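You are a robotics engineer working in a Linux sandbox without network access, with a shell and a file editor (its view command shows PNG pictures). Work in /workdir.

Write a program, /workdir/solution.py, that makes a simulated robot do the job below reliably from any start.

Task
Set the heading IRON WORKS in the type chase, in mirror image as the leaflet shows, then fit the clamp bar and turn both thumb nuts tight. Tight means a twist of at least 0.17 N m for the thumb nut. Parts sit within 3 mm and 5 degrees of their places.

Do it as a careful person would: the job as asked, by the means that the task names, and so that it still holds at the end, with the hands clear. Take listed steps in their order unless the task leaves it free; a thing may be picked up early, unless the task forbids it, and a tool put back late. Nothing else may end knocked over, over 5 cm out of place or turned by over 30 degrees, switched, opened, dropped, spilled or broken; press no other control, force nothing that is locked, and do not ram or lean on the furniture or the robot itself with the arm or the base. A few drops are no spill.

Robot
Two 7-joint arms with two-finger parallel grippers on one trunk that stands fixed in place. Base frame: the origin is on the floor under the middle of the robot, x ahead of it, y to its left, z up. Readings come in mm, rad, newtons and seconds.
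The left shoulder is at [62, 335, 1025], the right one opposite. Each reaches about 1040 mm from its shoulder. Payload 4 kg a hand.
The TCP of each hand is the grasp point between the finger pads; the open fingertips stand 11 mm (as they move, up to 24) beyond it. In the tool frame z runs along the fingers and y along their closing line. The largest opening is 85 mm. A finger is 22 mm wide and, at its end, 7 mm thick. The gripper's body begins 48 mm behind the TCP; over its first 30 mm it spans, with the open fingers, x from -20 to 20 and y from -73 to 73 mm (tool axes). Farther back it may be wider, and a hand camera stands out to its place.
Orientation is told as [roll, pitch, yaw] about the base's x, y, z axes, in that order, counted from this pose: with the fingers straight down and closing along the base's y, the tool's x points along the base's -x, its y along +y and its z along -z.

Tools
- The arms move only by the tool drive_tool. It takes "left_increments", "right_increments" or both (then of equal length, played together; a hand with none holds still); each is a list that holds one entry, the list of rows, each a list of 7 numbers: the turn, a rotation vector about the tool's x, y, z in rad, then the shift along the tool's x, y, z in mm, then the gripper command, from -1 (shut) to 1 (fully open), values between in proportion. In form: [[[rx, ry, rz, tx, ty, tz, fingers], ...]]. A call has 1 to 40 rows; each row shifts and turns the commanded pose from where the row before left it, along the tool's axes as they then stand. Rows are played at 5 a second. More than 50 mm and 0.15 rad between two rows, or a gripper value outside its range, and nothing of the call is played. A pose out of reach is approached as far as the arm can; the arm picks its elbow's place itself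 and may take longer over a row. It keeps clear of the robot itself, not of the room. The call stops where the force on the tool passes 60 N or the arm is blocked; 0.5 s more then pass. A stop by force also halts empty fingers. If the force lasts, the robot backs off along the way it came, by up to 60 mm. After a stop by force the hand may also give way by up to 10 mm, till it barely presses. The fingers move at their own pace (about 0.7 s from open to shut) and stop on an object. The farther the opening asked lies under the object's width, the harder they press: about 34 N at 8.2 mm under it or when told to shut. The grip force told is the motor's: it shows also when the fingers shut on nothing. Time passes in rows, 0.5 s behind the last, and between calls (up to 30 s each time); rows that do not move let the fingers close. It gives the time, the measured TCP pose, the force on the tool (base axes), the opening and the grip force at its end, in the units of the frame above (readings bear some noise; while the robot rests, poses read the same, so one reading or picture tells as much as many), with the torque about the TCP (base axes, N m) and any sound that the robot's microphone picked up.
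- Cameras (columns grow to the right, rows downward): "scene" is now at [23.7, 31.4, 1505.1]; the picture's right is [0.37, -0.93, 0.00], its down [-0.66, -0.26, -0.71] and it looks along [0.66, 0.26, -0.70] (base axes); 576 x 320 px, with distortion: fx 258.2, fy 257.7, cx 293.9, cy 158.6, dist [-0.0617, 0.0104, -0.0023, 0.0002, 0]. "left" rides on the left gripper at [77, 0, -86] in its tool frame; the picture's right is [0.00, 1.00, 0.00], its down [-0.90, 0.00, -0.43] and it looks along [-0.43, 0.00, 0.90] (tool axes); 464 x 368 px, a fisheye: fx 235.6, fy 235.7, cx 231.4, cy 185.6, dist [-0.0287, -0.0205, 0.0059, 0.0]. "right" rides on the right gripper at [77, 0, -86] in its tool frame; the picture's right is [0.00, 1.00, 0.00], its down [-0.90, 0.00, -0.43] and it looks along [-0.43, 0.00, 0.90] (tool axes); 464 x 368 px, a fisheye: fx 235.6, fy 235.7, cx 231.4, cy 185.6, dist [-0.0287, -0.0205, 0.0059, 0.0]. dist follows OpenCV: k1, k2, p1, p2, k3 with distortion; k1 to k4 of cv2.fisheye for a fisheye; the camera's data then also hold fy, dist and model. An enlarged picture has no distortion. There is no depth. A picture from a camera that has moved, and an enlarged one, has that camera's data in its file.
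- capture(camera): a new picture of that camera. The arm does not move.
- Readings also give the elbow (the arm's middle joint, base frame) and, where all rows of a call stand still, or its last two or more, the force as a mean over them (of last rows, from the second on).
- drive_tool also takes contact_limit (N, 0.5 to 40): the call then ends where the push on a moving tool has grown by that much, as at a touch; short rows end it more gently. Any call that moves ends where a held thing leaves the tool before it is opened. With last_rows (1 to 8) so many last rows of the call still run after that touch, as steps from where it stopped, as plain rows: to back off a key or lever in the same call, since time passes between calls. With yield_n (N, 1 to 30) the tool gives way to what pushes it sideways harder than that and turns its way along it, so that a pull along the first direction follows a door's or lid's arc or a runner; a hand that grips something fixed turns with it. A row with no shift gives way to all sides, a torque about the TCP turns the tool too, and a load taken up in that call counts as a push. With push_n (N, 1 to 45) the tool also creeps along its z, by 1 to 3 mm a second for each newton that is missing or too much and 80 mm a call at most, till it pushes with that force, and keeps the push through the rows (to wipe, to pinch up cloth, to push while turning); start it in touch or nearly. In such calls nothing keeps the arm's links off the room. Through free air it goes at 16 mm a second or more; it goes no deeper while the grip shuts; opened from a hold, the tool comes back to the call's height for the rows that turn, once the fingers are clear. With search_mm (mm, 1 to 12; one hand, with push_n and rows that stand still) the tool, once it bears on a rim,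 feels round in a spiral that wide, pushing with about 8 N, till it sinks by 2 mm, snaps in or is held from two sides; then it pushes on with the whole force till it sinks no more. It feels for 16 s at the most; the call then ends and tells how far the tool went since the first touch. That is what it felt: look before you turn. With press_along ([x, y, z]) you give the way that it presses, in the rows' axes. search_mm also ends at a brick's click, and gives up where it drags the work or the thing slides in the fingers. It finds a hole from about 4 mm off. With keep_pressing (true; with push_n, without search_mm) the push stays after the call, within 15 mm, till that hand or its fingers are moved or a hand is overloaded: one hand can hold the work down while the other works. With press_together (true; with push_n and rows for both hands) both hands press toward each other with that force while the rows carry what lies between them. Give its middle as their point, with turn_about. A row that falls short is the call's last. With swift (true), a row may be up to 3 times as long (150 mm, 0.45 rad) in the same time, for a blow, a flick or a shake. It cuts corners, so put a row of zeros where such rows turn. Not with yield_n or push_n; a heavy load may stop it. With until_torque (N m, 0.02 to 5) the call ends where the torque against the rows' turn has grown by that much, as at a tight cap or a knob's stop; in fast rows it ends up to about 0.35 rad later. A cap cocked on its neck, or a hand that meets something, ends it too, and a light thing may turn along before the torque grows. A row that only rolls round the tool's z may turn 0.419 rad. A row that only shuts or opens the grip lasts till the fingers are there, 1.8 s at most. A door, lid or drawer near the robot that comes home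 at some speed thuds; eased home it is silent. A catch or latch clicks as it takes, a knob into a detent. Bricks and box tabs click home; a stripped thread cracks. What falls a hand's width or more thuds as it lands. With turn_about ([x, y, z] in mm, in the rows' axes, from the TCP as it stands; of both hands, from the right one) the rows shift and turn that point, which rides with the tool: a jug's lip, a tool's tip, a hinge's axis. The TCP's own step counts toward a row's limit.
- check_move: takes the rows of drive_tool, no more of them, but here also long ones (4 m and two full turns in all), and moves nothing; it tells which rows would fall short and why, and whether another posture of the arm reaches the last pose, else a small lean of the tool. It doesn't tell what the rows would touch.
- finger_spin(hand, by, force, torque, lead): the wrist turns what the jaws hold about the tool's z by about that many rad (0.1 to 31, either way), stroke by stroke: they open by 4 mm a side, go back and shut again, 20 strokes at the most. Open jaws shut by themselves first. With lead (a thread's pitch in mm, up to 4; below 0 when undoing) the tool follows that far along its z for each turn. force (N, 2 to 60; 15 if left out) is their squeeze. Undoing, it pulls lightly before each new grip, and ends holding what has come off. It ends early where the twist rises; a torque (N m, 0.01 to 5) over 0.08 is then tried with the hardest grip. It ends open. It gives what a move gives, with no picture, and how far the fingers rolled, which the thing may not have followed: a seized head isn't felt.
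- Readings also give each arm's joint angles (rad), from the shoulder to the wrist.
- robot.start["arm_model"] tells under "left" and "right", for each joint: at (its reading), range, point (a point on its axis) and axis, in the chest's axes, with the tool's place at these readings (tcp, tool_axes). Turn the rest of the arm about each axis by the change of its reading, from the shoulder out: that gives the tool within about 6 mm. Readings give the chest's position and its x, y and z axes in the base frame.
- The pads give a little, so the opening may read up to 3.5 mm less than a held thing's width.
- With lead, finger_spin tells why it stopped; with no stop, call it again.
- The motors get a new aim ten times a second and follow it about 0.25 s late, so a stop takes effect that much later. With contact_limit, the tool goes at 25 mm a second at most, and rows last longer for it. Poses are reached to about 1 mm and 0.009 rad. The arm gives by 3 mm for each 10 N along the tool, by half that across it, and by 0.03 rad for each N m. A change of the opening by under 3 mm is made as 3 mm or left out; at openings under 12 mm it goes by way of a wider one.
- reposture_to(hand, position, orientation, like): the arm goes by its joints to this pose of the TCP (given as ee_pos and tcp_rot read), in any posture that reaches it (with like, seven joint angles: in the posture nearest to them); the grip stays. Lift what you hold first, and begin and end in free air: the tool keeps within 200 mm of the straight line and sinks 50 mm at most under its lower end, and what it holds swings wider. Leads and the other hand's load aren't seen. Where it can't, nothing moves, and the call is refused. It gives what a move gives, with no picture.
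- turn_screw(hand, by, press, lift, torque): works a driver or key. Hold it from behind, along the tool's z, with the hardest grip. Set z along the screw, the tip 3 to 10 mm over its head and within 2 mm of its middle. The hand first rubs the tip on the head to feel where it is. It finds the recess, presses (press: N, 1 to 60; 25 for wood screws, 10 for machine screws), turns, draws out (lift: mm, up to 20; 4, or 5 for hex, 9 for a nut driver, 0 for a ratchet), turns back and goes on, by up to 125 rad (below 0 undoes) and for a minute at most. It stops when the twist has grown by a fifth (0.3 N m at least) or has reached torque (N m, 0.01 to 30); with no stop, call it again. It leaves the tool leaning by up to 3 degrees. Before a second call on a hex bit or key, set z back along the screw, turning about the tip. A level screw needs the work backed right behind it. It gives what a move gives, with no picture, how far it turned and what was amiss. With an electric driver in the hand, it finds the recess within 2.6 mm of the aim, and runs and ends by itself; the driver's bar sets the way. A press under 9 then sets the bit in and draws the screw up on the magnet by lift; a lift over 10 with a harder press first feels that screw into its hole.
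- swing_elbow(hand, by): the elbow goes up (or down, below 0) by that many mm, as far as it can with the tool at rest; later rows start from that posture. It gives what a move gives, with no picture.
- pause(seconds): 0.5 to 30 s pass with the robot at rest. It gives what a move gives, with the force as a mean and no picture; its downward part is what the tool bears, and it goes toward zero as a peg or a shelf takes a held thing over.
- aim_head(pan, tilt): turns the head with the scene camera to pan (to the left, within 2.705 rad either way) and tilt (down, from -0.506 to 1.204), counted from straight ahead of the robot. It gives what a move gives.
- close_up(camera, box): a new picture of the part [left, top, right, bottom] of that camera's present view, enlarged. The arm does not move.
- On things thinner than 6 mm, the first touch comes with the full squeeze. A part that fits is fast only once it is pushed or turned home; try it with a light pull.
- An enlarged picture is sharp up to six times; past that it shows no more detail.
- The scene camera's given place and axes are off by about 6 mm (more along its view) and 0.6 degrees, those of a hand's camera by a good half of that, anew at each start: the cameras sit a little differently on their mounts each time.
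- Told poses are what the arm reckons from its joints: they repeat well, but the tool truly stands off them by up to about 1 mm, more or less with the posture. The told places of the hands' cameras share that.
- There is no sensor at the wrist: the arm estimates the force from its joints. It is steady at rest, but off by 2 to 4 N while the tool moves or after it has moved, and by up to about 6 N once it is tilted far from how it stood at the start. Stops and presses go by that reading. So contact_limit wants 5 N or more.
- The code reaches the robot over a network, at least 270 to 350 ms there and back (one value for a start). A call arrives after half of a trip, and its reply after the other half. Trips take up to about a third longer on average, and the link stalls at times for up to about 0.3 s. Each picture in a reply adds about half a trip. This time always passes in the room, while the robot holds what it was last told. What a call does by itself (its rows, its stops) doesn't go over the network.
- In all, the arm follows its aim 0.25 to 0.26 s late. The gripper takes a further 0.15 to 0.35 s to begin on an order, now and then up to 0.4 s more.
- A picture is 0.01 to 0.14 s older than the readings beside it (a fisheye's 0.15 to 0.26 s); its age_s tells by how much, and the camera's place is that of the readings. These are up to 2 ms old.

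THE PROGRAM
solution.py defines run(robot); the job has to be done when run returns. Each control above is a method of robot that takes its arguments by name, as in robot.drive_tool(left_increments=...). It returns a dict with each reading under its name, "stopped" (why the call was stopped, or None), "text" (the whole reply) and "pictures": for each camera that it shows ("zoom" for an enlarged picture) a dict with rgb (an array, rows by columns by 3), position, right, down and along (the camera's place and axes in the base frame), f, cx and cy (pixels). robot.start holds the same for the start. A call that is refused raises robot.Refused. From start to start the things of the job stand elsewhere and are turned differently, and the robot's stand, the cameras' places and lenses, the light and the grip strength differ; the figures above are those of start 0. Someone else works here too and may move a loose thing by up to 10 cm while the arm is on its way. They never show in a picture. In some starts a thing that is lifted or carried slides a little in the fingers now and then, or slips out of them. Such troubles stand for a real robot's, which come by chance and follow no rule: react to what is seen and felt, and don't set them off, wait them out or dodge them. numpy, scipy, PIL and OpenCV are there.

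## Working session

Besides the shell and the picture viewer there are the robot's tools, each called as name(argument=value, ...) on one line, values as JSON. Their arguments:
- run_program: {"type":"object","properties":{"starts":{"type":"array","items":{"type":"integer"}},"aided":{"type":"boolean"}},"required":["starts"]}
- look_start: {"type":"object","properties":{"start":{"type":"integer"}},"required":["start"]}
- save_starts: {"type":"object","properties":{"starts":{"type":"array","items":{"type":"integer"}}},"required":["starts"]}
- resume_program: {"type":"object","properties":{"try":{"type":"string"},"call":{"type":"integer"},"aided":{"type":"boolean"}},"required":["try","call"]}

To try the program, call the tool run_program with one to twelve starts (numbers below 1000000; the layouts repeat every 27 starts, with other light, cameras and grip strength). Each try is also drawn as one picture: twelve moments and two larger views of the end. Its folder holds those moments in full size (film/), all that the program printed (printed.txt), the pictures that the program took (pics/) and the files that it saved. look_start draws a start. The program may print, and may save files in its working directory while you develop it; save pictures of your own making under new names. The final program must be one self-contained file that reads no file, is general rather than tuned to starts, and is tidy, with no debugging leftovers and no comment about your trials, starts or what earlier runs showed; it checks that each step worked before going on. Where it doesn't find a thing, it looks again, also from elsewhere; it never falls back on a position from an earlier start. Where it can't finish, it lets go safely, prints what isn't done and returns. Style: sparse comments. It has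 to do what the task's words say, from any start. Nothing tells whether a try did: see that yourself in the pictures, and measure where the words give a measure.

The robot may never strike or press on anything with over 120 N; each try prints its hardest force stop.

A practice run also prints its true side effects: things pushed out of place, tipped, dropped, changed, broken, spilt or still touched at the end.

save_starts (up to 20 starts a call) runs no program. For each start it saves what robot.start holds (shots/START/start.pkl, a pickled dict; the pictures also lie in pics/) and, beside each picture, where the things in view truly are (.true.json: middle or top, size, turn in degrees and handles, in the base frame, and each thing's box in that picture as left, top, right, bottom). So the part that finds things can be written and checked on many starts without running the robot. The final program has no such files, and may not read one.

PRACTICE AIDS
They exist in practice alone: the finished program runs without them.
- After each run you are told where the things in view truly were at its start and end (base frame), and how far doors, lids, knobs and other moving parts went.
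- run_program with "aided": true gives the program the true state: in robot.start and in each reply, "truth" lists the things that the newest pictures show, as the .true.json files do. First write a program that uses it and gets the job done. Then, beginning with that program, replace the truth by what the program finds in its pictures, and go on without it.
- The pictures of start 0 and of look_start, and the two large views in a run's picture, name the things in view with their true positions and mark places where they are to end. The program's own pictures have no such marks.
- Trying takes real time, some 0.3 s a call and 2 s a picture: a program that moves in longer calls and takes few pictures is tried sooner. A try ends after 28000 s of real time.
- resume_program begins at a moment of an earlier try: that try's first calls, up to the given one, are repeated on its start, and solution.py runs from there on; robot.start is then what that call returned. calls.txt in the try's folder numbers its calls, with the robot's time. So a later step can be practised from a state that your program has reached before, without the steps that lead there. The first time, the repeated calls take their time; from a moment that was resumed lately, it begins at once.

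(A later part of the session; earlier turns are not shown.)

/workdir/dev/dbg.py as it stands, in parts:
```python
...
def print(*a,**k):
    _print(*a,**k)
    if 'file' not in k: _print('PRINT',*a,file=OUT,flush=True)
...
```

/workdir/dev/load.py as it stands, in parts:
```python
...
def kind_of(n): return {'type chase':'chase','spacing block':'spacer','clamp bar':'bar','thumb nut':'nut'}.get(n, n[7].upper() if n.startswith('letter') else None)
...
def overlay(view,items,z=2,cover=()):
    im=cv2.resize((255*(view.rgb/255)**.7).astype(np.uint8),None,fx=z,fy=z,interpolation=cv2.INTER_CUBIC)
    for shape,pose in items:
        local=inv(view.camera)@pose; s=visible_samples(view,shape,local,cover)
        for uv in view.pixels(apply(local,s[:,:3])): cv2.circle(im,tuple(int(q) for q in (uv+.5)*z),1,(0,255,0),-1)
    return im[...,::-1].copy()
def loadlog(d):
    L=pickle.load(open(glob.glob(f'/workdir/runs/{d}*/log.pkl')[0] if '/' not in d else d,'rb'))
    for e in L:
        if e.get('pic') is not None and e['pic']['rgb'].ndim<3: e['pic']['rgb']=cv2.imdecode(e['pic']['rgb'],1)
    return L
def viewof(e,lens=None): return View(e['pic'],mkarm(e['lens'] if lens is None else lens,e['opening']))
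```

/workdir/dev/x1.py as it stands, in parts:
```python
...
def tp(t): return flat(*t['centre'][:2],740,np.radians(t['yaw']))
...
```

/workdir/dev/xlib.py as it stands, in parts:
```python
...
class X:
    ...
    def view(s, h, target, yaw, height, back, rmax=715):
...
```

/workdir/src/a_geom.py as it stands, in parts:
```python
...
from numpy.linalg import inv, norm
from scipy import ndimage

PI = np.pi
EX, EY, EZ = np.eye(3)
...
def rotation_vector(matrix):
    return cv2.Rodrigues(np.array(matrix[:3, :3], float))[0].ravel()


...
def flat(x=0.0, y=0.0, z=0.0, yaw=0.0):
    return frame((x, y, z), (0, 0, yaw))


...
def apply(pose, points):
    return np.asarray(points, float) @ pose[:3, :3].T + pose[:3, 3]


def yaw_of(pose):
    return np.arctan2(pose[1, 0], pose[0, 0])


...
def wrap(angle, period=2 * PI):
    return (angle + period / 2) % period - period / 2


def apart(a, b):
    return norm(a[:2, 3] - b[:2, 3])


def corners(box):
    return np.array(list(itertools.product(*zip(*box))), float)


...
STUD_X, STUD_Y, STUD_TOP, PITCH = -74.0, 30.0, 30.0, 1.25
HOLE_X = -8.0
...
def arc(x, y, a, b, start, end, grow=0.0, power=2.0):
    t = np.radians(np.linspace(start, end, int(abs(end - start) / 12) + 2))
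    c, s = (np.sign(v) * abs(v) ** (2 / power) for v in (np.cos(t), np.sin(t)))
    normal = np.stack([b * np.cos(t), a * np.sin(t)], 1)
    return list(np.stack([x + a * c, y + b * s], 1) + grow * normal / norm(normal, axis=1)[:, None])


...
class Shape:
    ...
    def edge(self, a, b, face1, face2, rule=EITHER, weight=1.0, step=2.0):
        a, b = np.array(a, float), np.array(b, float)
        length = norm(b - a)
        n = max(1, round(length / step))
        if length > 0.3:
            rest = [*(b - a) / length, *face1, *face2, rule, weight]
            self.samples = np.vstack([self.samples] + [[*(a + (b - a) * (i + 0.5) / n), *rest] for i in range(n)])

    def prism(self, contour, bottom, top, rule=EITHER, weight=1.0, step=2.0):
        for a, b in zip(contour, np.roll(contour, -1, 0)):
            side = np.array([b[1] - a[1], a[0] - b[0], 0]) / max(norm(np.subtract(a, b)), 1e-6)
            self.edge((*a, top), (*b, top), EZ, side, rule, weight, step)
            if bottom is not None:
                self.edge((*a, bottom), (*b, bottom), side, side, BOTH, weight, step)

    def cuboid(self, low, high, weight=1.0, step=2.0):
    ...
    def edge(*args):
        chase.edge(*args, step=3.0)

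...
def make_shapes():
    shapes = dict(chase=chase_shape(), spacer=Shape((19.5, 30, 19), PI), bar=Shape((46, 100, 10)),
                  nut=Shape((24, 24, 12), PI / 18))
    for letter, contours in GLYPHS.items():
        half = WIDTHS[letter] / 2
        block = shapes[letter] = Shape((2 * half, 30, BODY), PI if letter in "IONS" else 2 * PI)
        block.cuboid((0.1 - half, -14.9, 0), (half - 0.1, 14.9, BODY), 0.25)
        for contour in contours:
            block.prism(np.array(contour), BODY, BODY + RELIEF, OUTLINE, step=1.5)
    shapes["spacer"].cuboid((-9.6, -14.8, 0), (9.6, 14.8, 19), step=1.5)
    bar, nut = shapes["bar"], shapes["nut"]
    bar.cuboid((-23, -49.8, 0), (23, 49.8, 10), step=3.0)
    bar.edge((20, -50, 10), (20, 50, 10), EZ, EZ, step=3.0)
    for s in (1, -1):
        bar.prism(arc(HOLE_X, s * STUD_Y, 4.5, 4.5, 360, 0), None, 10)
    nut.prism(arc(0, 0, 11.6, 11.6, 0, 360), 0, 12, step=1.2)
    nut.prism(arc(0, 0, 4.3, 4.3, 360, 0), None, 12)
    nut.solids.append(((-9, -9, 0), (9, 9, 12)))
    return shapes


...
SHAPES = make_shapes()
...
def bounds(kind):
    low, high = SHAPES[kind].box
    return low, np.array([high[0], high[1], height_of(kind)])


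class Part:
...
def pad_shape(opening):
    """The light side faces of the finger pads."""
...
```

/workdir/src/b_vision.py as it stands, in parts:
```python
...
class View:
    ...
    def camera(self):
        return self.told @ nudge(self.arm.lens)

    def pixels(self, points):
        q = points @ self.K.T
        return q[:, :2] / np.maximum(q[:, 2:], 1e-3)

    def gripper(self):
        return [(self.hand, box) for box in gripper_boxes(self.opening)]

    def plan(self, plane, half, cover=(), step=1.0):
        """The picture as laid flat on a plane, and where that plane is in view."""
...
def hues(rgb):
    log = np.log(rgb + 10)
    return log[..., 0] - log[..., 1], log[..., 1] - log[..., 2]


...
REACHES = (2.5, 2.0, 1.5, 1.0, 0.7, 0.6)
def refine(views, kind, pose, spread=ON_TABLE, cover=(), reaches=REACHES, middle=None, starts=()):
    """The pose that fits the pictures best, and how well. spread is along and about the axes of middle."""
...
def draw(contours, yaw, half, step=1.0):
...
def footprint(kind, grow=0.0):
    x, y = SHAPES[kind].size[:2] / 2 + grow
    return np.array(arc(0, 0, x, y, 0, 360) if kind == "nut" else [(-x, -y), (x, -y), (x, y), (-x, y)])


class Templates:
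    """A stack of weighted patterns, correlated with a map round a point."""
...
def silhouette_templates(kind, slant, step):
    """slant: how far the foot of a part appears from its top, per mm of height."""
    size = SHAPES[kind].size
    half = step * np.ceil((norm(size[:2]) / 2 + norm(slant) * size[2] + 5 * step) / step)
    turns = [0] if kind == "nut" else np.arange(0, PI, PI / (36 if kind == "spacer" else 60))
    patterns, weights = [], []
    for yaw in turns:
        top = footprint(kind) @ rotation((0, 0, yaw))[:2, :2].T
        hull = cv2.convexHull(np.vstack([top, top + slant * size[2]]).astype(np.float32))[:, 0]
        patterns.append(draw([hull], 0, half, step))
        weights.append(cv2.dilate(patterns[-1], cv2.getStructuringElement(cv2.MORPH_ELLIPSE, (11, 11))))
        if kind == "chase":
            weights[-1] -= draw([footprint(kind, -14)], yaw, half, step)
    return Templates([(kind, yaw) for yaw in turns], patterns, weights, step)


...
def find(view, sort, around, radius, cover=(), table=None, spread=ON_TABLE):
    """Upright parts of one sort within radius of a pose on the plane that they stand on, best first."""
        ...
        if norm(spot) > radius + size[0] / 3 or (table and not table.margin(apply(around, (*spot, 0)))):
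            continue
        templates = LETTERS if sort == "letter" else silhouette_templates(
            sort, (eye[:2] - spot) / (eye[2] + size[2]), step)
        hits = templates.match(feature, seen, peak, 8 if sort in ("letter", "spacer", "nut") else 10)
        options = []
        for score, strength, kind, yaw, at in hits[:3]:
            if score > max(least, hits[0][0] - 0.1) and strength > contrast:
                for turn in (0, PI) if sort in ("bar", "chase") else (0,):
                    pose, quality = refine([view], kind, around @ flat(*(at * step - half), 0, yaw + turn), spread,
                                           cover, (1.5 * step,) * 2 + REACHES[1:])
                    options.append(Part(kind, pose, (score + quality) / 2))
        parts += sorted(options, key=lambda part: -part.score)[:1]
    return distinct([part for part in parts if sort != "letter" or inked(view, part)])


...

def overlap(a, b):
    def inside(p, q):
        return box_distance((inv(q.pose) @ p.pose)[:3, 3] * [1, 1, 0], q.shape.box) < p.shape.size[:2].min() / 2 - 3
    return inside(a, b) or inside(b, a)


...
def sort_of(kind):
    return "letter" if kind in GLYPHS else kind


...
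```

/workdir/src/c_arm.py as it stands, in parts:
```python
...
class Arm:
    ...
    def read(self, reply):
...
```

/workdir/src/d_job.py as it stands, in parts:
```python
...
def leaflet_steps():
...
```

```bash
cd /workdir && sed -n 225,247p runs/012_start3/trace.txt | cut -c1-220; tail -22 runs/012_start3/calls.txt | cut -c1-300; ls runs/012_start3/film; python - <<'E'
import pickle
L=pickle.load(open('/workdir/runs/012_start3/log.pkl','rb'))
for e in L[-2:]:
    print(e['tag'],e['chase'][:3,3],[(t['name'],t['centre'],t['yaw']) for t in e['truth']])
E
```

```text
213 pick<take l t 410.6 [752.1, 455.5, 800.6] F [1.8, 0.7, -0.6] op 42.0 q7 0.3 
214 pick<take l t 413.0 [752.0, 455.2, 774.8] F [1.2, -0.9, 0.9] op 42.0 q7 0.3 
215 fingers<pick<take l t 414.4 [752.1, 455.2, 775.2] F [1.2, -1.1, 1.2] op 30.0 q7 0.3 
216 carry l t 418.7 [697.6, 276.8, 812.4] F [3.0, 1.2, -0.4] op 30.0 q7 -1.4 
217 pic 57 line_up
218 pic 58 line_up
219 fit_block l t 421.1 [696.7, 279.2, 809.9] F [2.7, 0.8, -0.9] op 30.0 q7 -1.4 
220 fit_block l t 422.4 [696.4, 279.4, 798.4] F [2.5, -0.8, 0.3] op 30.0 q7 -1.4 
221 fit_block l t 424.2 [696.9, 279.5, 785.9] F [2.1, 0.3, 2.2] op 30.0 q7 -1.4 
222 push_home<fit_block l t 426.7 [697.2, 278.2, 786.5] F [1.6, 1.4, 0.2] op 30.0 q7 -1.4 stopped in row 8 (left hand): the force on the tool changed by as much
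223 fingers<release<fit_block l t 428.5 [697.2, 277.7, 786.4] F [2.4, 1.1, -0.2] op 34.0 q7 -1.4 
224 fit_block l t 430.0 [697.4, 277.7, 822.0] F [1.8, 0.2, -1.0] op 34.0 q7 -1.4 
225 pic 59 fit_block
REPORT S in line 2 [-1.14  0.18  0.  ] -7.1 q 0.47
226 go<recheck<take l t 433.5 [669.4, -2.0, 826.1] F [2.7, 0.5, -1.0] op 58.0 q7 -1.4 
227 pic 60 recheck<take
228 pick<take l t 440.2 [659.2, -12.4, 792.0] F [2.1, 0.6, 0.0] op 58.0 q7 1.5 
229 pick<take l t 442.5 [659.3, -12.4, 766.0] F [2.2, 0.8, 0.4] op 58.0 q7 1.5 
230 fingers<pick<take l t 444.1 [659.3, -12.4, 766.3] F [2.3, 1.3, 0.6] op 46.0 q7 1.5 
231 carry l t 448.1 [710.6, 195.3, 827.7] F [0.3, -4.0, 2.7] op 37.6 q7 0.4 stopped in row 14 (left hand): the held thing left the tool; the comma
232 fingers<check_hold<carry l t 450.2 [711.7, 196.4, 828.4] F [2.7, 0.4, -1.1] op 50.4 q7 0.4 
PRINT clamp bar: it slipped out of the fingers
PRINT clamp bar: there is no way to move it
212 408.9 s close_up
213 410.6 s drive_tool
214 413.0 s drive_tool
215 414.4 s drive_tool
216 418.7 s drive_tool
217 419.0 s close_up
218 419.6 s close_up
219 421.1 s drive_tool
220 422.4 s drive_tool
221 424.2 s drive_tool
222 426.7 s drive_tool
223 428.5 s drive_tool
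224 430.0 s drive_tool
225 430.4 s close_up
226 433.5 s drive_tool
227 433.9 s close_up
228 440.2 s drive_tool
229 442.5 s drive_tool
230 444.1 s drive_tool
231 448.1 s drive_tool
232 450.2 s drive_tool
233 456.4 s drive_tool
00_0s.png
01_25s.png
02_45s.png
03_84s.png
04_108s.png
05_135s.png
06_162s.png
07_204s.png
08_256s.png
09_318s.png
10_374s.png
11_457s.png
fit_block [718.48276643 245.30194047 740.12820312] [('type chase', [720.0, 246.0, 755.0], -90.0), ('spacing block', [743.0, 170.0, 759.0], 90.0), ('letter i block', [743.0, 186.0, 762.0], 90.0), ('letter r block', [742.0, 204.0, 762.0], -90.0), ('letter o block', [742.0, 228.0, 762.0], -90.0), ('letter n block', [743.0, 255.0, 762.0], -90.0), ('spacing block', [743.0, 279.0, 759.0], -90.0), ('letter w block', [698.0, 178.0, 762.0], -90.0), ('letter o block', [698.0, 209.0, 762.0], 90.0), ('letter r block', [698.0, 233.0, 762.0], -90.0), ('letter k block', [697.0, 256.0, 762.0], -90.0), ('letter s block', [697.0, 281.0, 762.0], 90.0), ('clamp bar', [662.0, -6.0, 745.0], 152.0), ('thumb nut', [637.0, 100.0, 746.0], 39.0), ('thumb nut', [671.0, -183.0, 746.0], -166.0), ('letter e block', [690.0, 560.0, 752.0], -90.0)]
recheck<take [718.48136738 245.40170978 740.12820312] [('type chase', [720.0, 246.0, 755.0], -90.0), ('spacing block', [743.0, 170.0, 759.0], 90.0), ('letter i block', [743.0, 186.0, 762.0], 90.0), ('letter r block', [742.0, 204.0, 762.0], -90.0), ('letter o block', [742.0, 228.0, 762.0], -90.0), ('letter n block', [743.0, 255.0, 762.0], -90.0), ('spacing block', [743.0, 279.0, 759.0], -90.0), ('letter w block', [698.0, 178.0, 762.0], -90.0), ('letter o block', [698.0, 209.0, 762.0], 90.0), ('letter r block', [698.0, 233.0, 762.0], -90.0), ('letter k block', [697.0, 256.0, 762.0], -90.0), ('letter s block',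 [697.0, 281.0, 762.0], 90.0), ('clamp bar', [662.0, -6.0, 745.0], 152.0), ('thumb nut', [637.0, 100.0, 746.0], 39.0), ('thumb nut', [671.0, -183.0, 746.0], -166.0), ('slide leaflet', [956.0, 25.0, 873.0], 90.0)]
```

```bash
cd /workdir && git status 2>/dev/null | head -3; cp -r src src_v1; cat > /tmp/n2.py <<'E'
import sys; sys.path.insert(0,'dev')
from load import *
# fit nut radii from in-hand pictures and look at R glyph
L=loadlog('012_start12'); L3=loadlog('012_start3')
ims=[]
for LL,i in ((L,21),(L,51),(L,13),(L,65),(L,68),(L,72)):
    e=LL[i]; v=viewof(e); kind,grip=e['held']
    pose=v.hand@inv(grip)
    ray=(pose@flat(z=10))[:3,3]-v.camera[:3,3]
    q,qq=refine([v],kind,pose,(3,.5,3,.5,3,.5),cover=())
    print(i,kind,(inv(pose)@q)[:3,3],rotation_vector(inv(pose)@q)*100,qq,v.rgb.shape,v.K[0,0])
    im=overlay(v,[(SHAPES[kind],q),(pad_shape(v.opening),v.hand)],z=1)
    s=600/max(im.shape[:2]); im=cv2.resize(im,None,fx=s,fy=s); ims.append(np.pad(im,((0,600-im.shape[0]),(0,600-im.shape[1]),(0,0))))
cv2.imwrite('/tmp/a.png',np.vstack([np.hstack(ims[k:k+3]) for k in (0,3)]))
E
python /tmp/n2.py
```

```text
21 R [-1.15 -0.02 -2.11] [ 0.04 -2.32  0.28] 0.8991769011738231 (464, 464, 3) 1148.2
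51 R [-0.33 -0.1  -2.03] [-0.31 -2.68 -0.36] 0.8898252859566975 (464, 464, 3) 1161.4
13 spacer [-0.91  0.09 -1.92] [-0.55 -0.55 -0.24] 0.8346898122380177 (464, 464, 3) 1208.5
65 bar [ 0.06  0.85 -1.4 ] [-0.32 -0.97 -0.12] 0.5348960731517185 (464, 464, 3) 578.2
68 bar [ 0.11 -0.64 -2.07] [-0.69 -1.26 -0.11] 0.781116893413392 (464, 464, 3) 540.5
72 nut [-2.26 -0.77 -3.24] [ 0.08 -1.79 -0.02] 0.919801649645092 (464, 464, 3) 1144.9
```

View /tmp/a.png

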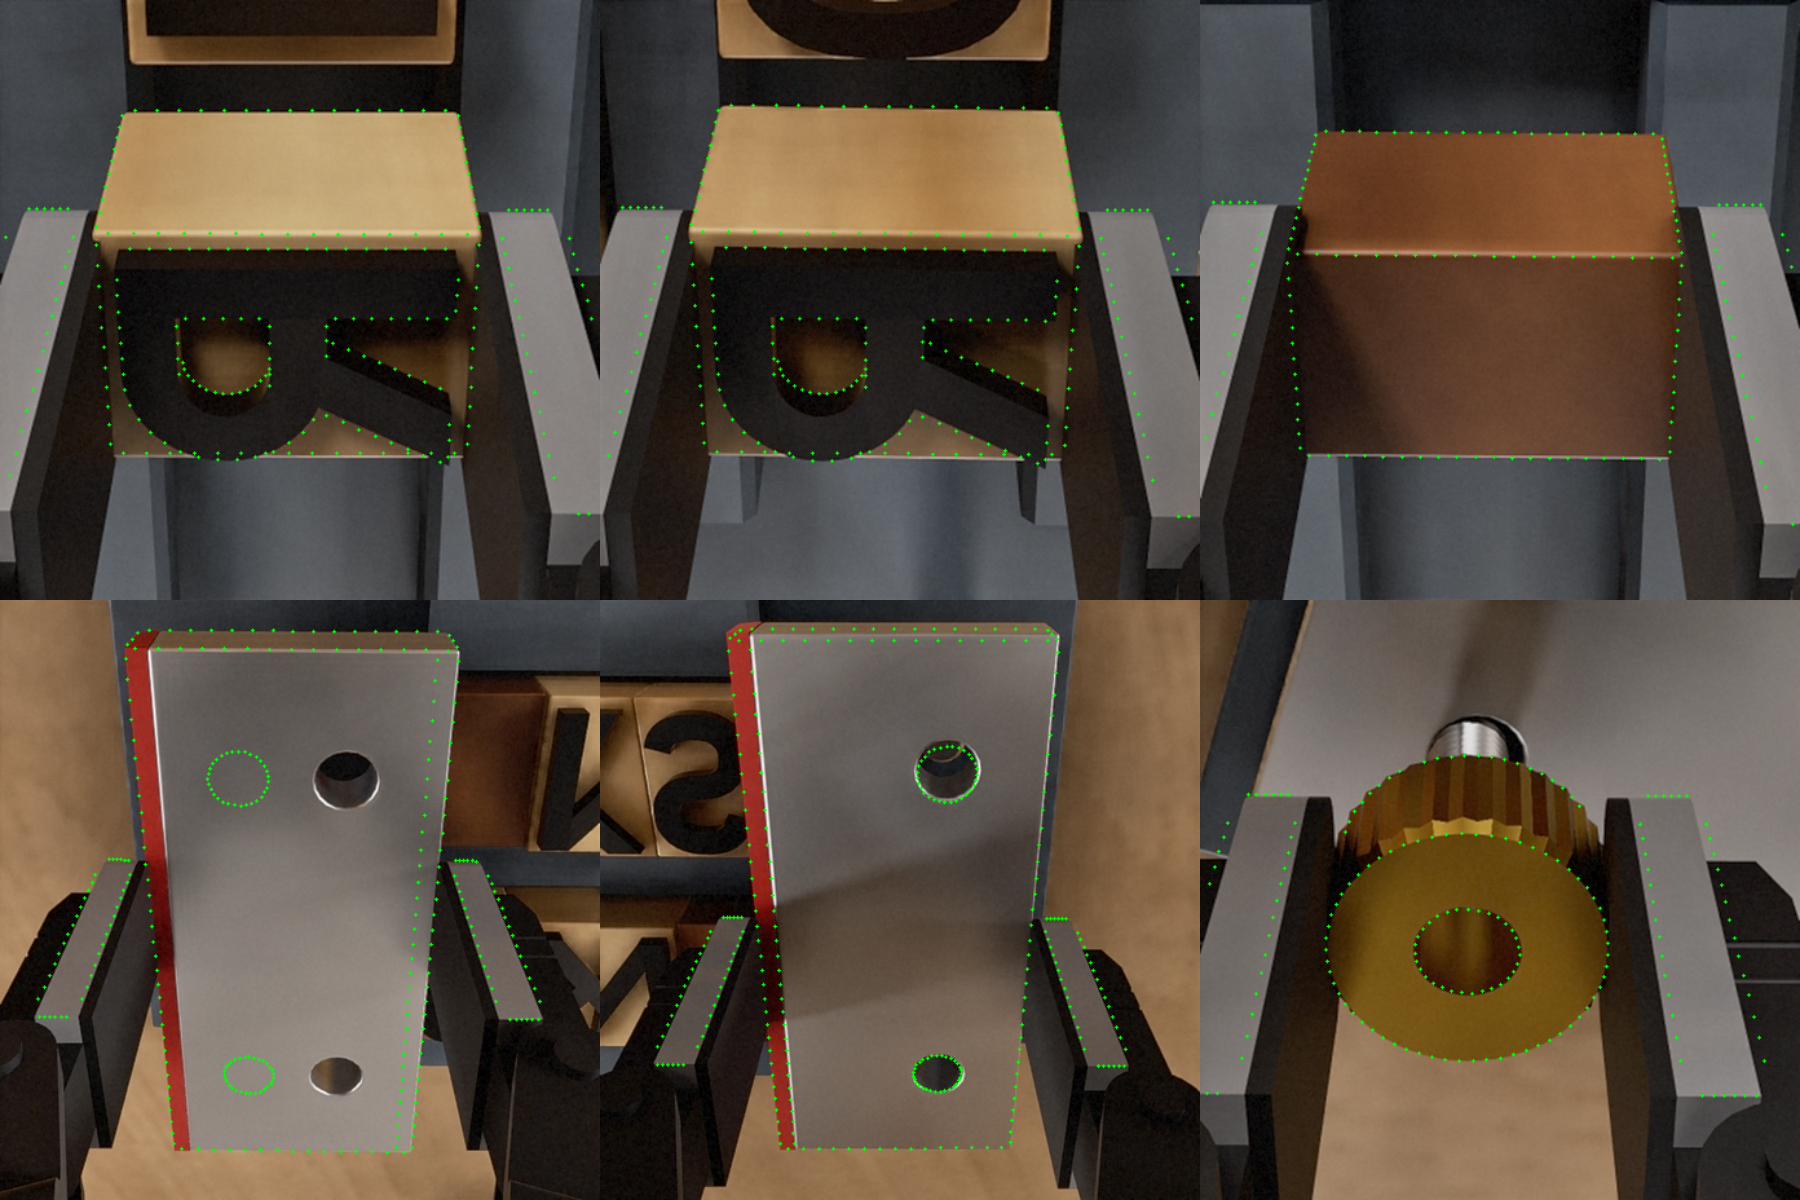

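```bash
cd /workdir && cat > /tmp/c1.py <<'E'
import sys; sys.path.insert(0,'dev')
from load import *
steps=leaflet_steps()
for d in ('012_start12','012_start3'):
    L=loadlog(d)
    for i,e in enumerate(L):
        if e['chase'] is None or not (e['tag'].startswith('fit_') or (e['tag']=='line_up' and e['pic']['f']<500) or e['tag'].startswith('drag')): continue
        v=viewof(e); T=[t for t in e['truth'] if t['name']=='type chase']
        if not T: continue
        t=T[0]; tp=flat(*t['centre'][:2],740,np.radians(t['yaw']))
        ch=e['chase']; cover=[(ch@s.place,bounds(s.kind)) for s in steps[:e['done']+e['tag'].startswith('fit_')]]
        if e['held']: cover.append((v.hand@inv(e['held'][1]),bounds(e['held'][0])))
        p0,q0=refine([v],'chase',ch,cover=cover)
        t0=time.time()
        p1,q1=refine([v],'chase',ch,cover=cover,starts=[np.array([x,y,0,0,0,0.]) for x in (-2,0,2) for y in (-1.5,0,1.5)],reaches=(1.5,1,1,.7,.6,.6))
        t0=time.time()-t0
        p2,q2=refine([v],'chase',ch,(5,5,1,.02,.02,10),cover=cover,starts=[np.array([x,y,0,0,0,0.]) for x in (-2,0,2) for y in (-1.5,0,1.5)],reaches=(1.5,1,1,.7,.6,.6))
        f=lambda p:((inv(tp)@p)[:3,3],round(np.degrees(yaw_of(inv(tp)@p)),1))
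        print(i,e['tag'][:9],*f(p0),round(q0,2),'|',*f(p1),round(q1,2),'|',*f(p2),round(q2,2),round(t0,2))
E
python /tmp/c1.py
```

```text
10 drag_chas [-0.53  0.94  0.51] -0.1 0.92 | [-0.53  0.94  0.51] -0.1 0.92 | [-0.49  0.95  0.05] -0.0 0.93 0.26
11 drag_chas [-3.37  0.57  0.96] -0.1 0.77 | [-1.34  0.55  0.94] -0.1 0.89 | [-1.23  0.57  0.1 ] -0.1 0.93 0.25
14 line_up [-2.72  0.61  0.57] -0.1 0.53 | [-0.95  0.61  0.55] -0.2 0.76 | [-1.21  0.57  0.05] -0.2 0.79 0.25
15 fit_block [-1.29  0.86  0.54] -0.1 0.66 | [-0.72  0.86  0.53] -0.1 0.83 | [-0.91  0.84  0.17] -0.1 0.82 0.26
18 line_up [-1.11  0.89  0.54] -0.1 0.86 | [-1.13  0.89  0.54] -0.1 0.85 | [-1.29  0.86  0.14] -0.2 0.88 0.24
19 fit_block [-0.9   0.68  0.51] -0.1 0.78 | [-0.87  0.68  0.51] -0.1 0.78 | [-1.04  0.64  0.11] -0.1 0.81 0.3
22 line_up [-0.89  0.74  0.54] -0.1 0.82 | [-0.89  0.74  0.54] -0.1 0.82 | [-0.95  0.66  0.15] -0.1 0.83 0.24
23 fit_block [-0.96  0.86  0.52] -0.0 0.78 | [-0.96  0.86  0.53] -0.0 0.76 | [-1.05  0.77 -0.12] -0.1 0.88 0.26
28 line_up [-1.    0.73  0.52] -0.1 0.86 | [-1.    0.73  0.52] -0.1 0.86 | [-0.98  0.57  0.05] -0.1 0.86 0.27
29 fit_block [-1.22  0.69  0.49] -0.1 0.88 | [-1.23  0.7   0.5 ] -0.1 0.85 | [-1.2   0.59 -0.06] -0.1 0.95 0.3
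32 line_up [-1.09  0.67  0.5 ] -0.1 0.85 | [-1.1   0.67  0.51] -0.1 0.85 | [-0.99  0.54  0.07] -0.1 0.89 0.25
33 fit_block [-0.32  0.7   0.53] -0.2 0.91 | [-0.31  0.71  0.54] -0.2 0.91 | [-0.76  0.57  0.09] -0.1 0.92 0.25
36 line_up [-0.51  0.85  0.53] -0.2 0.88 | [-0.5   0.85  0.53] -0.2 0.89 | [-0.84  0.72  0.13] -0.1 0.9 0.28
37 fit_block [-0.88  0.49  0.54] -0.2 0.91 | [-0.9   0.5   0.54] -0.2 0.9 | [-1.16  0.35  0.06] -0.1 0.94 0.2
42 line_up [-0.94  0.57  0.54] -0.1 0.7 | [-0.91  0.57  0.54] -0.1 0.67 | [-1.14  0.61  0.1 ] -0.1 0.76 0.27
43 fit_block [-1.13  0.8   0.52] -0.2 0.82 | [-1.07  0.79  0.52] -0.2 0.76 | [-1.31  0.83  0.13] -0.1 0.84 0.31
47 line_up [-0.96  0.66  0.54] -0.1 0.84 | [-0.96  0.66  0.54] -0.1 0.84 | [-1.01  0.72  0.25] -0.1 0.84 0.19
48 fit_block [-1.19  0.28  0.49] -0.1 0.87 | [-1.19  0.27  0.49] -0.1 0.86 | [-1.27  0.34  0.08] -0.1 0.89 0.23
52 line_up [-1.03  0.56  0.53] -0.1 0.85 | [-1.03  0.56  0.53] -0.1 0.85 | [-1.    0.66  0.17] -0.1 0.87 0.28
53 fit_block [-1.    0.17  0.49] -0.1 0.85 | [-0.68  0.17  0.53] -0.1 0.85 | [-1.33  0.27  0.08] -0.1 0.88 0.31
56 line_up [-1.35  0.44  0.52] -0.1 0.82 | [-1.35  0.43  0.52] -0.1 0.82 | [-1.22  0.58  0.04] -0.1 0.9 0.26
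57 fit_block [-0.88  0.43  0.55] -0.1 0.9 | [-0.88  0.42  0.55] -0.1 0.91 | [-1.08  0.49  0.34] -0.1 0.91 0.29
61 line_up [-0.21  0.16  0.52] -0.1 0.83 | [-0.17  0.15  0.52] -0.1 0.8 | [-0.65  0.33 -0.03] -0.1 0.87 0.31
62 fit_block [-0.57  0.13  0.53] -0.0 0.88 | [-0.58  0.11  0.54] -0.0 0.86 | [-0.97  0.26  0.04] -0.1 0.92 0.28
66 line_up [-0.92  0.8   0.59] 0.1 0.74 | [-0.91  0.8   0.59] 0.1 0.73 | [-1.1   0.55 -0.23] 0.0 0.89 0.28
69 line_up [-0.71  0.34  0.58] -0.3 0.7 | [-0.72  0.37  0.59] -0.2 0.7 | [ 1.    0.57 -0.89] -0.2 0.82 0.27
70 fit_bar [-0.97  0.05  0.6 ] -0.4 0.6 | [1.08 0.4  0.59] -0.4 0.61 | [-1.01  0.66 -0.1 ] -0.2 0.77 0.28
73 line_up [-1.05  0.82  0.57] 0.0 0.9 | [-1.06  0.8   0.56] 0.0 0.92 | [-1.79  0.74 -1.71] -0.1 0.76 0.28
74 fit_nut [-0.83  0.74  0.59] -0.4 0.7 | [-0.8   0.79  0.59] -0.4 0.69 | [-0.8   0.86 -0.13] -0.2 0.72 0.27
97 line_up [-0.95  0.35  0.54] -0.3 0.79 | [-0.95  0.34  0.54] -0.3 0.78 | [-1.16  0.5  -0.07] -0.2 0.91 0.26
98 fit_nut [-0.76 -0.    0.56] -0.4 0.8 | [-0.73  0.    0.56] -0.5 0.77 | [-1.03  0.21 -0.09] -0.3 0.82 0.26
15 line_up [ 0.53 -0.67  0.17] -0.2 0.95 | [ 0.53 -0.66  0.17] -0.2 0.95 | [ 0.58 -0.62  0.38] -0.2 0.95 0.24
16 fit_block [ 1.31 -0.63  0.21] -0.2 0.88 | [ 1.32 -0.66  0.21] -0.2 0.88 | [ 0.9  -0.49  0.86] -0.2 0.95 0.23
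19 line_up [ 0.88 -0.88  0.18] -0.2 0.93 | [ 0.87 -0.89  0.18] -0.2 0.92 | [ 0.92 -0.79  0.55] -0.2 0.95 0.22
20 fit_block [ 0.43 -0.98  0.13] -0.2 0.94 | [ 0.43 -0.97  0.13] -0.2 0.94 | [ 0.42 -0.98  0.13] -0.2 0.94 0.24
23 line_up [ 1.   -0.53  0.13] -0.2 0.86 | [ 1.   -0.53  0.13] -0.2 0.86 | [ 1.   -0.53  0.12] -0.2 0.86 0.25
24 fit_block [ 0.47 -0.52  0.13] -0.2 0.79 | [ 0.49 -0.52  0.13] -0.2 0.78 | [ 0.51 -0.51  0.17] -0.2 0.78 0.25
27 line_up [ 0.48 -1.07  0.13] -0.2 0.88 | [ 0.49 -1.07  0.13] -0.2 0.89 | [ 0.51 -1.07  0.17] -0.1 0.88 0.26
28 fit_block [ 0.52 -1.18  0.13] -0.2 0.9 | [ 0.55 -1.18  0.13] -0.2 0.88 | [ 0.54 -1.18  0.13] -0.2 0.88 0.27
31 line_up [ 0.69 -0.93  0.11] -0.2 0.87 | [ 0.7  -0.92  0.11] -0.1 0.88 | [ 0.73 -0.99 -0.23] -0.3 0.9 0.23
32 fit_block [ 0.72 -1.06  0.09] -0.3 0.84 | [ 0.73 -1.05  0.1 ] -0.2 0.87 | [ 0.83 -1.11 -0.22] -0.3 0.89 0.28
36 line_up [ 0.7  -1.26  0.1 ] -0.4 0.8 | [ 0.71 -1.25  0.1 ] -0.4 0.81 | [ 0.75 -1.3  -0.17] -0.4 0.77 0.2
37 fit_block [ 0.14 -1.22  0.07] -0.3 0.75 | [-1.13 -1.22  0.1 ] -0.3 0.68 | [ 0.73 -1.35 -0.8 ] -0.4 0.81 0.19
41 line_up [ 0.8  -0.49  0.1 ] -0.4 0.75 | [ 0.78 -0.48  0.1 ] -0.4 0.76 | [ 0.64 -0.48 -0.2 ] -0.3 0.77 0.16
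42 fit_block [ 0.81 -0.42  0.1 ] -0.4 0.76 | [ 0.87 -0.43  0.1 ] -0.4 0.75 | [ 0.75 -0.4  -0.19] -0.3 0.77 0.19
45 line_up [ 0.81 -0.83  0.14] -0.5 0.82 | [ 0.79 -0.92  0.14] -0.3 0.85 | [ 0.8  -0.82  0.14] -0.5 0.85 0.17
46 fit_block [ 0.84 -0.93  0.15] -0.4 0.87 | [ 0.82 -0.93  0.14] -0.4 0.86 | [ 0.83 -0.95  0.23] -0.4 0.86 0.17
49 line_up [ 0.92 -0.81  0.13] -0.5 0.79 | [ 0.93 -0.81  0.13] -0.4 0.81 | [ 0.94 -0.84  0.2 ] -0.4 0.79 0.19
50 fit_block [ 0.79 -1.28  0.12] -0.4 0.78 | [ 0.71 -1.27  0.12] -0.5 0.75 | [ 0.83 -1.21 -0.09] -0.4 0.77 0.18
54 line_up [ 0.67 -0.93  0.06] -0.3 0.9 | [ 0.68 -0.87  0.06] -0.2 0.92 | [ 0.75 -0.82 -0.26] -0.3 0.92 0.19
55 fit_block [ 0.79 -1.16  0.08] -0.4 0.84 | [ 0.79 -1.17  0.08] -0.4 0.83 | [ 0.3  -1.03 -0.38] -0.4 0.89 0.17
58 line_up [ 0.7  -1.53  0.1 ] -0.5 0.71 | [ 0.7  -1.54  0.1 ] -0.5 0.73 | [ 0.75 -1.38 -0.48] -0.5 0.77 0.18
59 fit_block [ 0.6  -1.52  0.11] -0.3 0.72 | [ 0.6  -1.53  0.12] -0.2 0.71 | [ 0.63 -1.29 -0.56] -0.4 0.77 0.2
```

```bash
cd /workdir && grep REPORT runs/012_start3/trace.txt; cat > /tmp/c2.py <<'E'
import sys; sys.path.insert(0,'dev')
from load import *
steps=leaflet_steps()
for d in ('012_start12','012_start3'):
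    L=loadlog(d)
    for i,e in enumerate(L):
        if not e['tag'].startswith('fit_block'): continue
        v=viewof(e); T=[t for t in e['truth'] if t['name']=='type chase']
        t=T[0]; tp=flat(*t['centre'][:2],740,np.radians(t['yaw']))
        ch=e['chase']; n=e['done']; cover=[(ch@s.place,bounds(s.kind)) for s in steps[:n+1]]
        ch,q2=refine([v],'chase',ch,(5,5,.3,.02,.02,10),cover=cover,starts=[np.array([x,0,0,0,0,0.]) for x in (-2,0,2)],reaches=(1.5,1,1,.7,.6,.6))
        s=steps[n]; place=ch@s.place
        cov=[(ch@s.place,bounds(s.kind)) for s in steps[:n]]+[(ch,b) for b in SHAPES['chase'].solids]
        out=[]
        for sp in ((3,1,.1,.1,.1,3),(3,1,1,.1,.1,3)):
            p,q=refine([v],s.kind,place,sp,cov,starts=[np.array([x,0,0,0,0,0.]) for x in (-6,-4,-2,0,2)],reaches=(1.5,1,1,.7,.6,.6))
            out+=[(inv(place)@p)[:3,3],round(yaw_of(inv(place)@p)*100,1),round(q,2)]
        tt=min([t for t in e['truth'] if kind_of(t['name'])==s.kind],key=lambda t:norm(np.array(t['centre'])-place[:3,3]))
        print(i,s.kind[:2],*out,'true',(apply(inv(tp@s.place),tt['centre']))[:2],'cam',apply(inv(place),v.camera[:3,3]).round())
E
python /tmp/c2.py
```

```text
REPORT spacer in line 1 [0.08 0.15 0.02] 0.2 q 0.76
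REPORT I in line 1 [ 0.52 -0.03 -0.  ] -0.4 q 0.86
REPORT R in line 1 [ 1.29 -0.18 -0.01] -1.2 q 0.59
REPORT O in line 1 [ 0.1  -0.59 -0.02] 0.2 q 0.66
REPORT N in line 1 [ 0.34  0.23 -0.01] -0.6 q 0.69
REPORT spacer in line 1 [-0.12  0.14  0.02] -0.2 q 0.86
REPORT W in line 2 [ 0.97  0.37 -0.01] 0.8 q 0.56
REPORT O in line 2 [ 0.4   0.16 -0.01] -0.2 q 0.69
REPORT R in line 2 [ 0.8  -0.11 -0.01] -0.7 q 0.55
REPORT K in line 2 [ 1.59 -0.03 -0.01] 0.2 q 0.59
REPORT S in line 2 [-1.14  0.18  0.  ] -7.1 q 0.47
15 sp [0.76 0.22 0.  ] 0.2 0.88 [0.77 0.22 0.15] 0.3 0.82 true [-0.35  0.21] cam [ 74.  -1. 152.]
19 I [ 0.13 -0.04 -0.01] -0.4 0.8 [-0.31 -0.07 -0.83] -0.3 0.8 true [ 0.11 -0.5 ] cam [ 69.  -2. 150.]
23 R [ 0.87  0.19 -0.02] -0.8 0.73 [-0.16  0.22 -1.67] 0.1 0.79 true [0.16 0.3 ] cam [ 75.  -1. 151.]
29 O [ 0.27  0.19 -0.03] -0.2 0.85 [-0.59  0.25 -1.59] -0.5 0.89 true [-0.18 -0.47] cam [ 75.  -1. 151.]
33 N [ 0.14 -0.06 -0.02] -0.5 0.86 [-0.36 -0.05 -0.92] -0.5 0.85 true [-0.1  -0.09] cam [ 76.  -1. 150.]
37 sp [0.25 0.19 0.  ] 1.1 0.85 [0.27 0.18 0.04] 1.0 0.85 true [-0.11  0.42] cam [ 75.  -1. 151.]
43 W [ 0.38  0.02 -0.03] 0.3 0.85 [-0.4  -0.   -1.45] 0.2 0.84 true [-0.17 -0.73] cam [ 75.  -2. 150.]
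48 O [ 0.36  0.3  -0.03] 0.2 0.81 [-0.64  0.36 -1.7 ] 0.4 0.87 true [-0.54  0.08] cam [ 75.  -1. 151.]
53 R [ 0.17 -0.2  -0.01] -0.1 0.71 [ 0.06 -0.16 -1.29] -0.6 0.73 true [ 0.05 -0.34] cam [ 73.  -1. 152.]
57 K [ 0.07 -0.29 -0.02] -0.3 0.83 [-0.5  -0.33 -1.17] -0.1 0.83 true [-0.35 -0.76] cam [ 74.  -2. 151.]
62 S [ 0.13 -0.26 -0.01] 0.7 0.85 [ 0.01 -0.27 -0.21] 0.6 0.85 true [ 0.11 -0.45] cam [ 73.  -2. 151.]
16 sp [-0.68  0.01  0.  ] 0.3 0.76 [-0.77  0.    0.19] 0.3 0.76 true [-0.25  0.5 ] cam [-74.  -1. 157.]
20 I [-0.25 -0.12 -0.  ] -0.4 0.82 [-0.08 -0.1  -0.36] -0.3 0.81 true [0.  0.5] cam [-75.  -1. 157.]
24 R [ 0.21 -0.21 -0.01] -1.1 0.64 [-0.29 -0.21 -1.83] -0.4 0.73 true [-0.5 -0.5] cam [ 76.   1. 155.]
28 O [-0.76 -0.57 -0.02] 0.2 0.69 [-0.11 -0.56 -1.22] 0.0 0.87 true [-0.5 -0.5] cam [-71.  -1. 157.]
32 N [-0.2   0.06 -0.01] 0.5 0.6 [ 0.62  0.24 -1.58] 0.4 0.59 true [-0.5  0.5] cam [-70.  -1. 157.]
37 sp [-1.17  0.22  0.02] -0.6 0.88 [-1.61  0.23  1.02] -0.2 0.84 true [-0.75  0.5 ] cam [-73.  -1. 158.]
42 W [ 0.12  0.25 -0.  ] 0.6 0.52 [ 0.01  0.26 -0.25] 0.6 0.54 true [0.  0.5] cam [ 78.   1. 157.]
46 O [-0.43  0.16 -0.01] -0.1 0.67 [ 0.19  0.21 -1.22] -0.4 0.77 true [0.  0.5] cam [-71.  -1. 156.]
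50 R [ 0.08 -0.15 -0.01] -0.8 0.58 [ 0.95 -0.05 -1.54] -0.6 0.68 true [ 0.  -0.5] cam [-72.  -0. 155.]
55 K [ 0.99 -0.09 -0.  ] 0.4 0.56 [ 0.73 -0.12 -0.48] 0.3 0.56 true [ 0.  -0.5] cam [ 77.   1. 157.]
59 S [-2.48 -0.18  0.01] 0.6 0.83 [-2.72 -0.18  0.47] 0.7 0.86 true [-3.  -0.5] cam [-72.  -1. 158.]
```

```bash
cd /workdir && python - <<'E'
import re
p='src/a_geom.py'; s=open(p).read()
s=s.replace("from scipy import ndimage","from scipy import ndimage, sparse")
s=s.replace('''    bar.cuboid((-23, -49.8, 0), (23, 49.8, 10), step=3.0)
    bar.edge((20, -50, 10), (20, 50, 10), EZ, EZ, step=3.0)
    for s in (1, -1):
        bar.prism(arc(HOLE_X, s * STUD_Y, 4.5, 4.5, 360, 0), None, 10)
    nut.prism(arc(0, 0, 11.6, 11.6, 0, 360), 0, 12, step=1.2)
    nut.prism(arc(0, 0, 4.3, 4.3, 360, 0), None, 12)
''','''    bar.cuboid((-22.8, -49.7, 0), (22.8, 49.7, 10), step=3.0)
    bar.edge((19.8, -50, 10), (19.8, 50, 10), EZ, EZ, step=3.0)
    for s in (1, -1):
        bar.prism(arc(HOLE_X, s * STUD_Y, 4.7, 4.7, 360, 0), None, 10)
    nut.prism(arc(0, 0, 11.1, 11.1, 0, 360), None, 12)
    nut.prism(arc(0, 0, 4.15, 4.15, 360, 0), None, 12)
    nut.prism(arc(0, 0, 11.6, 11.6, 0, 360), 0.7, None, weight=0.5)
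''')
s=s.replace('''            self.edge((*a, top), (*b, top), EZ, side, rule, weight, step)
            if bottom''','''            if top is not None:
                self.edge((*a, top), (*b, top), EZ, side, rule, weight, step)
            if bottom''')
open(p,'w').write(s)
p='src/b_vision.py'; s=open(p).read()
s=s.replace('''    turns = [0] if kind == "nut" else np.arange(0, PI, PI / (36 if kind == "spacer" else 60))
    patterns, weights = [], []
''','''    if kind == "nut":
        ring = draw([arc(0, 0, 11.2, 11.2, 0, 360), arc(0, 0, 4.2, 4.2, 360, 0)], 0, half)
        return Templates([(kind, 0)], [ring], [draw([footprint(kind, 4)], 0, half)])
    turns = np.arange(0, PI, PI / (36 if kind == "spacer" else 60))
    patterns, weights = [], []
''')
s=s.replace('''                for turn in (0, PI) if sort in ("bar", "chase") else (0,):
                    pose, quality = refine([view], kind, around @ flat(*(at * step - half), 0, yaw + turn), spread,
                                           cover, (1.5 * step,) * 2 + REACHES[1:])
                    options.append(Part(kind, pose, (score + quality) / 2))
''','''                guess = around @ flat(*(at * step - half), 0, yaw)
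                turns = (0, PI) if sort == "chase" else (PI * reversed_bar(view, guess),) if sort == "bar" else (0,)
                for turn in turns:
                    pose, quality = refine([view], kind, guess @ flat(yaw=turn), spread, cover,
                                           (1.5 * step,) * 2 + REACHES[1:])
                    options.append(Part(kind, pose, (score + quality) / 2))
''')
s=s.replace('''def overlap(a, b):''','''def reversed_bar(view, pose):
    """Whether the red edge of a bar lies on the other side than this pose has it."""
    image, seen = view.plan(pose @ flat(z=10), 48)
    red = np.where(seen, hues(image)[0], -1)
    near, far = (red[:, 48 + side * np.arange(16, 28)].max(1) for side in (1, -1))
    return np.percentile(far, 70) > np.percentile(near, 70)


def overlap(a, b):''')
open(p,'w').write(s)
E
cat > dev/tfind.py <<'E'
import sys; sys.path.insert(0,'dev')
from load import *
sort=sys.argv[1]
for d in sys.argv[2:]:
    L=loadlog(d); out=[]
    for i,e in enumerate(L):
        if not e.get('truth') or e.get('pic') is None or not e['tag'].startswith(('recheck','sweep','seek')): continue
        lens=e['lens'] if e['lens'].any() or e['side']=='right' else next(x['lens'] for x in L if x['side']=='left' and x['lens'].any())
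        v=viewof(e,lens)
        for t in e['truth']:
            k=kind_of(t['name'])
            if not k or sort_of(k)!=sort or t['foot_top_z'][0]>741: continue
            p=flat(*t['centre'][:2],740.3,np.radians(t['yaw']))
            uv=v.pixels(apply(inv(v.camera),apply(p,corners(bounds(k)))))
            if (uv<0).any() or (uv>np.array(v.rgb.shape[1::-1])).any(): continue
            f=[q for q in find(v,sort,flat(*p[:3,3]),25) if apart(q.pose,p)<15]
            out.append(f"{i}{e['tag'][:2]}:"+(f"{f[0].score:.2f}/{apart(f[0].pose,p):.1f}/{np.degrees(wrap(yaw_of(f[0].pose)-yaw_of(p),f[0].shape.period)):.0f}{'' if f[0].kind==k else '!'+f[0].kind}" if f else '-'))
    print(d,' '.join(out))
E
python dev/tfind.py nut 012_start12 012_start3 012_start16;python dev/tfind.py bar 012_start12 012_start3 012_start16
```

```text
012_start12 2sw:0.88/2.2/1 3sw:0.85/1.2/1 3sw:0.85/2.1/-3 4sw:- 4sw:0.80/1.7/-3 20re:0.82/1.5/1 25se:0.88/2.3/1 34re:0.85/0.9/1 44re:- 50re:- 63re:0.85/1.6/-3 64re:0.71/0.1/1 71re:0.86/1.5/1 75re:0.79/1.8/-3 76se:0.79/1.1/-3 77re:0.82/2.2/-3 78se:0.79/1.6/-3 79re:0.79/2.2/-3 80se:0.75/1.2/-3 81re:0.81/2.1/-3 82se:0.79/1.7/-3 83re:0.80/2.1/-3 84se:0.77/1.1/-3 85re:0.81/2.2/-3 86se:0.78/1.0/-3 87re:0.79/2.0/-3 88se:0.77/1.5/-3 89re:0.84/2.2/-3 90re:0.87/1.4/-2 91se:0.76/1.6/-2 92re:0.86/1.3/-2 93re:0.86/1.3/-2 94se:0.73/0.9/-2 95re:0.87/1.4/-2
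012_start3 2sw:0.77/1.3/1 3sw:0.79/0.7/1 3sw:0.77/2.0/-4 4sw:- 4sw:0.76/1.5/-4 51re:- 52re:0.83/0.4/1 60re:-
012_start16 2sw:0.76/4.8/0 2sw:0.69/6.3/-2 3sw:0.79/3.3/0 3sw:0.75/4.1/-2 4sw:- 4sw:0.78/3.0/-2 14re:0.86/3.8/0 14re:0.73/5.2/-2 18re:0.85/3.9/0 18re:0.69/5.4/-2 22re:0.87/3.8/0 22re:0.69/5.1/-2 26re:0.86/3.8/0 26re:0.69/5.1/-2 34re:0.86/3.8/0 34re:0.75/5.0/-2 38re:0.86/3.7/0 38re:0.71/5.0/-2 39re:0.87/4.0/0 39re:0.71/5.5/-2 40se:0.81/3.6/-0 40se:0.82/4.7/-2 41re:0.89/5.4/-0 41re:- 45re:0.87/4.1/0 45re:0.70/5.2/-2
012_start12 3sw:0.76/1.9/1 4sw:0.72/1.2/-1 40re:- 44re:- 63re:0.63/1.6/-0 64re:0.66/3.1/0 67re:0.62/2.1/-0
012_start3 3sw:0.72/2.0/-1 4sw:- 52re:0.56/7.2/1 60re:0.62/2.7/-1
012_start16 3sw:0.62/7.1/1 4sw:0.65/4.9/1
```

```bash
cd /workdir && cat > /tmp/b1.py <<'E'
import sys; sys.path.insert(0,'dev')
from load import *
L=loadlog('012_start12'); L3=loadlog('012_start3')
ims=[]
for LL,i in ((L,63),(L,64),(L,67),(L3,60),(L3,52),(L,3)):
    e=LL[i]; v=viewof(e,LL[20]['lens']); t=[t for t in e['truth'] if t['name']=='clamp bar'][0]
    p=flat(*t['centre'][:2],740.1,np.radians(t['yaw']))
    f=find(v,'bar',flat(*p[:3,3]),25)[0]
    q0=refine([v],'bar',f.pose)[1]
    q,qq=refine([v],'bar',f.pose,starts=[np.array([x,y,0,0,0,0.]) for x in (-3,0,3) for y in (-3,0,3)],reaches=(1.5,1,1,.7,.6,.6))
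    print(i,f.score,q0,(inv(p)@f.pose)[:3,3],(inv(p)@q)[:3,3],qq)
    im=overlay(v,[(SHAPES['bar'],f.pose)],z=2,cover=v.gripper())
    s=600/max(im.shape[:2]); im=cv2.resize(im,None,fx=s,fy=s,interpolation=cv2.INTER_AREA); ims.append(np.pad(im,((0,600-im.shape[0]),(0,600-im.shape[1]),(0,0))))
cv2.imwrite('/tmp/a.png',np.vstack([np.hstack(ims[k:k+3]) for k in (0,3)]))
E
python /tmp/b1.py
```

```text
63 0.6347245820353379 0.4615574872224175 [-1.54  0.58 -0.01] [0.93 0.6  0.  ] 0.6884422110552764
64 0.678862540288405 0.44974294711243024 [-2.91  1.02 -0.01] [ 0.06  0.95 -0.  ] 0.7942153670571067
67 0.6380803070285104 0.43797109215096997 [-1.92 -0.81 -0.01] [ 0.99 -0.87  0.01] 0.8
60 0.5950973757965998 0.37495130151510236 [-1.65  2.12 -0.  ] [0.86 2.14 0.01] 0.5625594149936329
52 0.6051078153604811 0.3615621344609694 [-1.2   7.38 -0.01] [1.36 3.48 0.  ] 0.5515618549151854
3 0.7569492805618138 0.5815195918232952 [-0.92  1.58  0.  ] [ 1.5  -1.76  0.01] 0.6491707150061526
```

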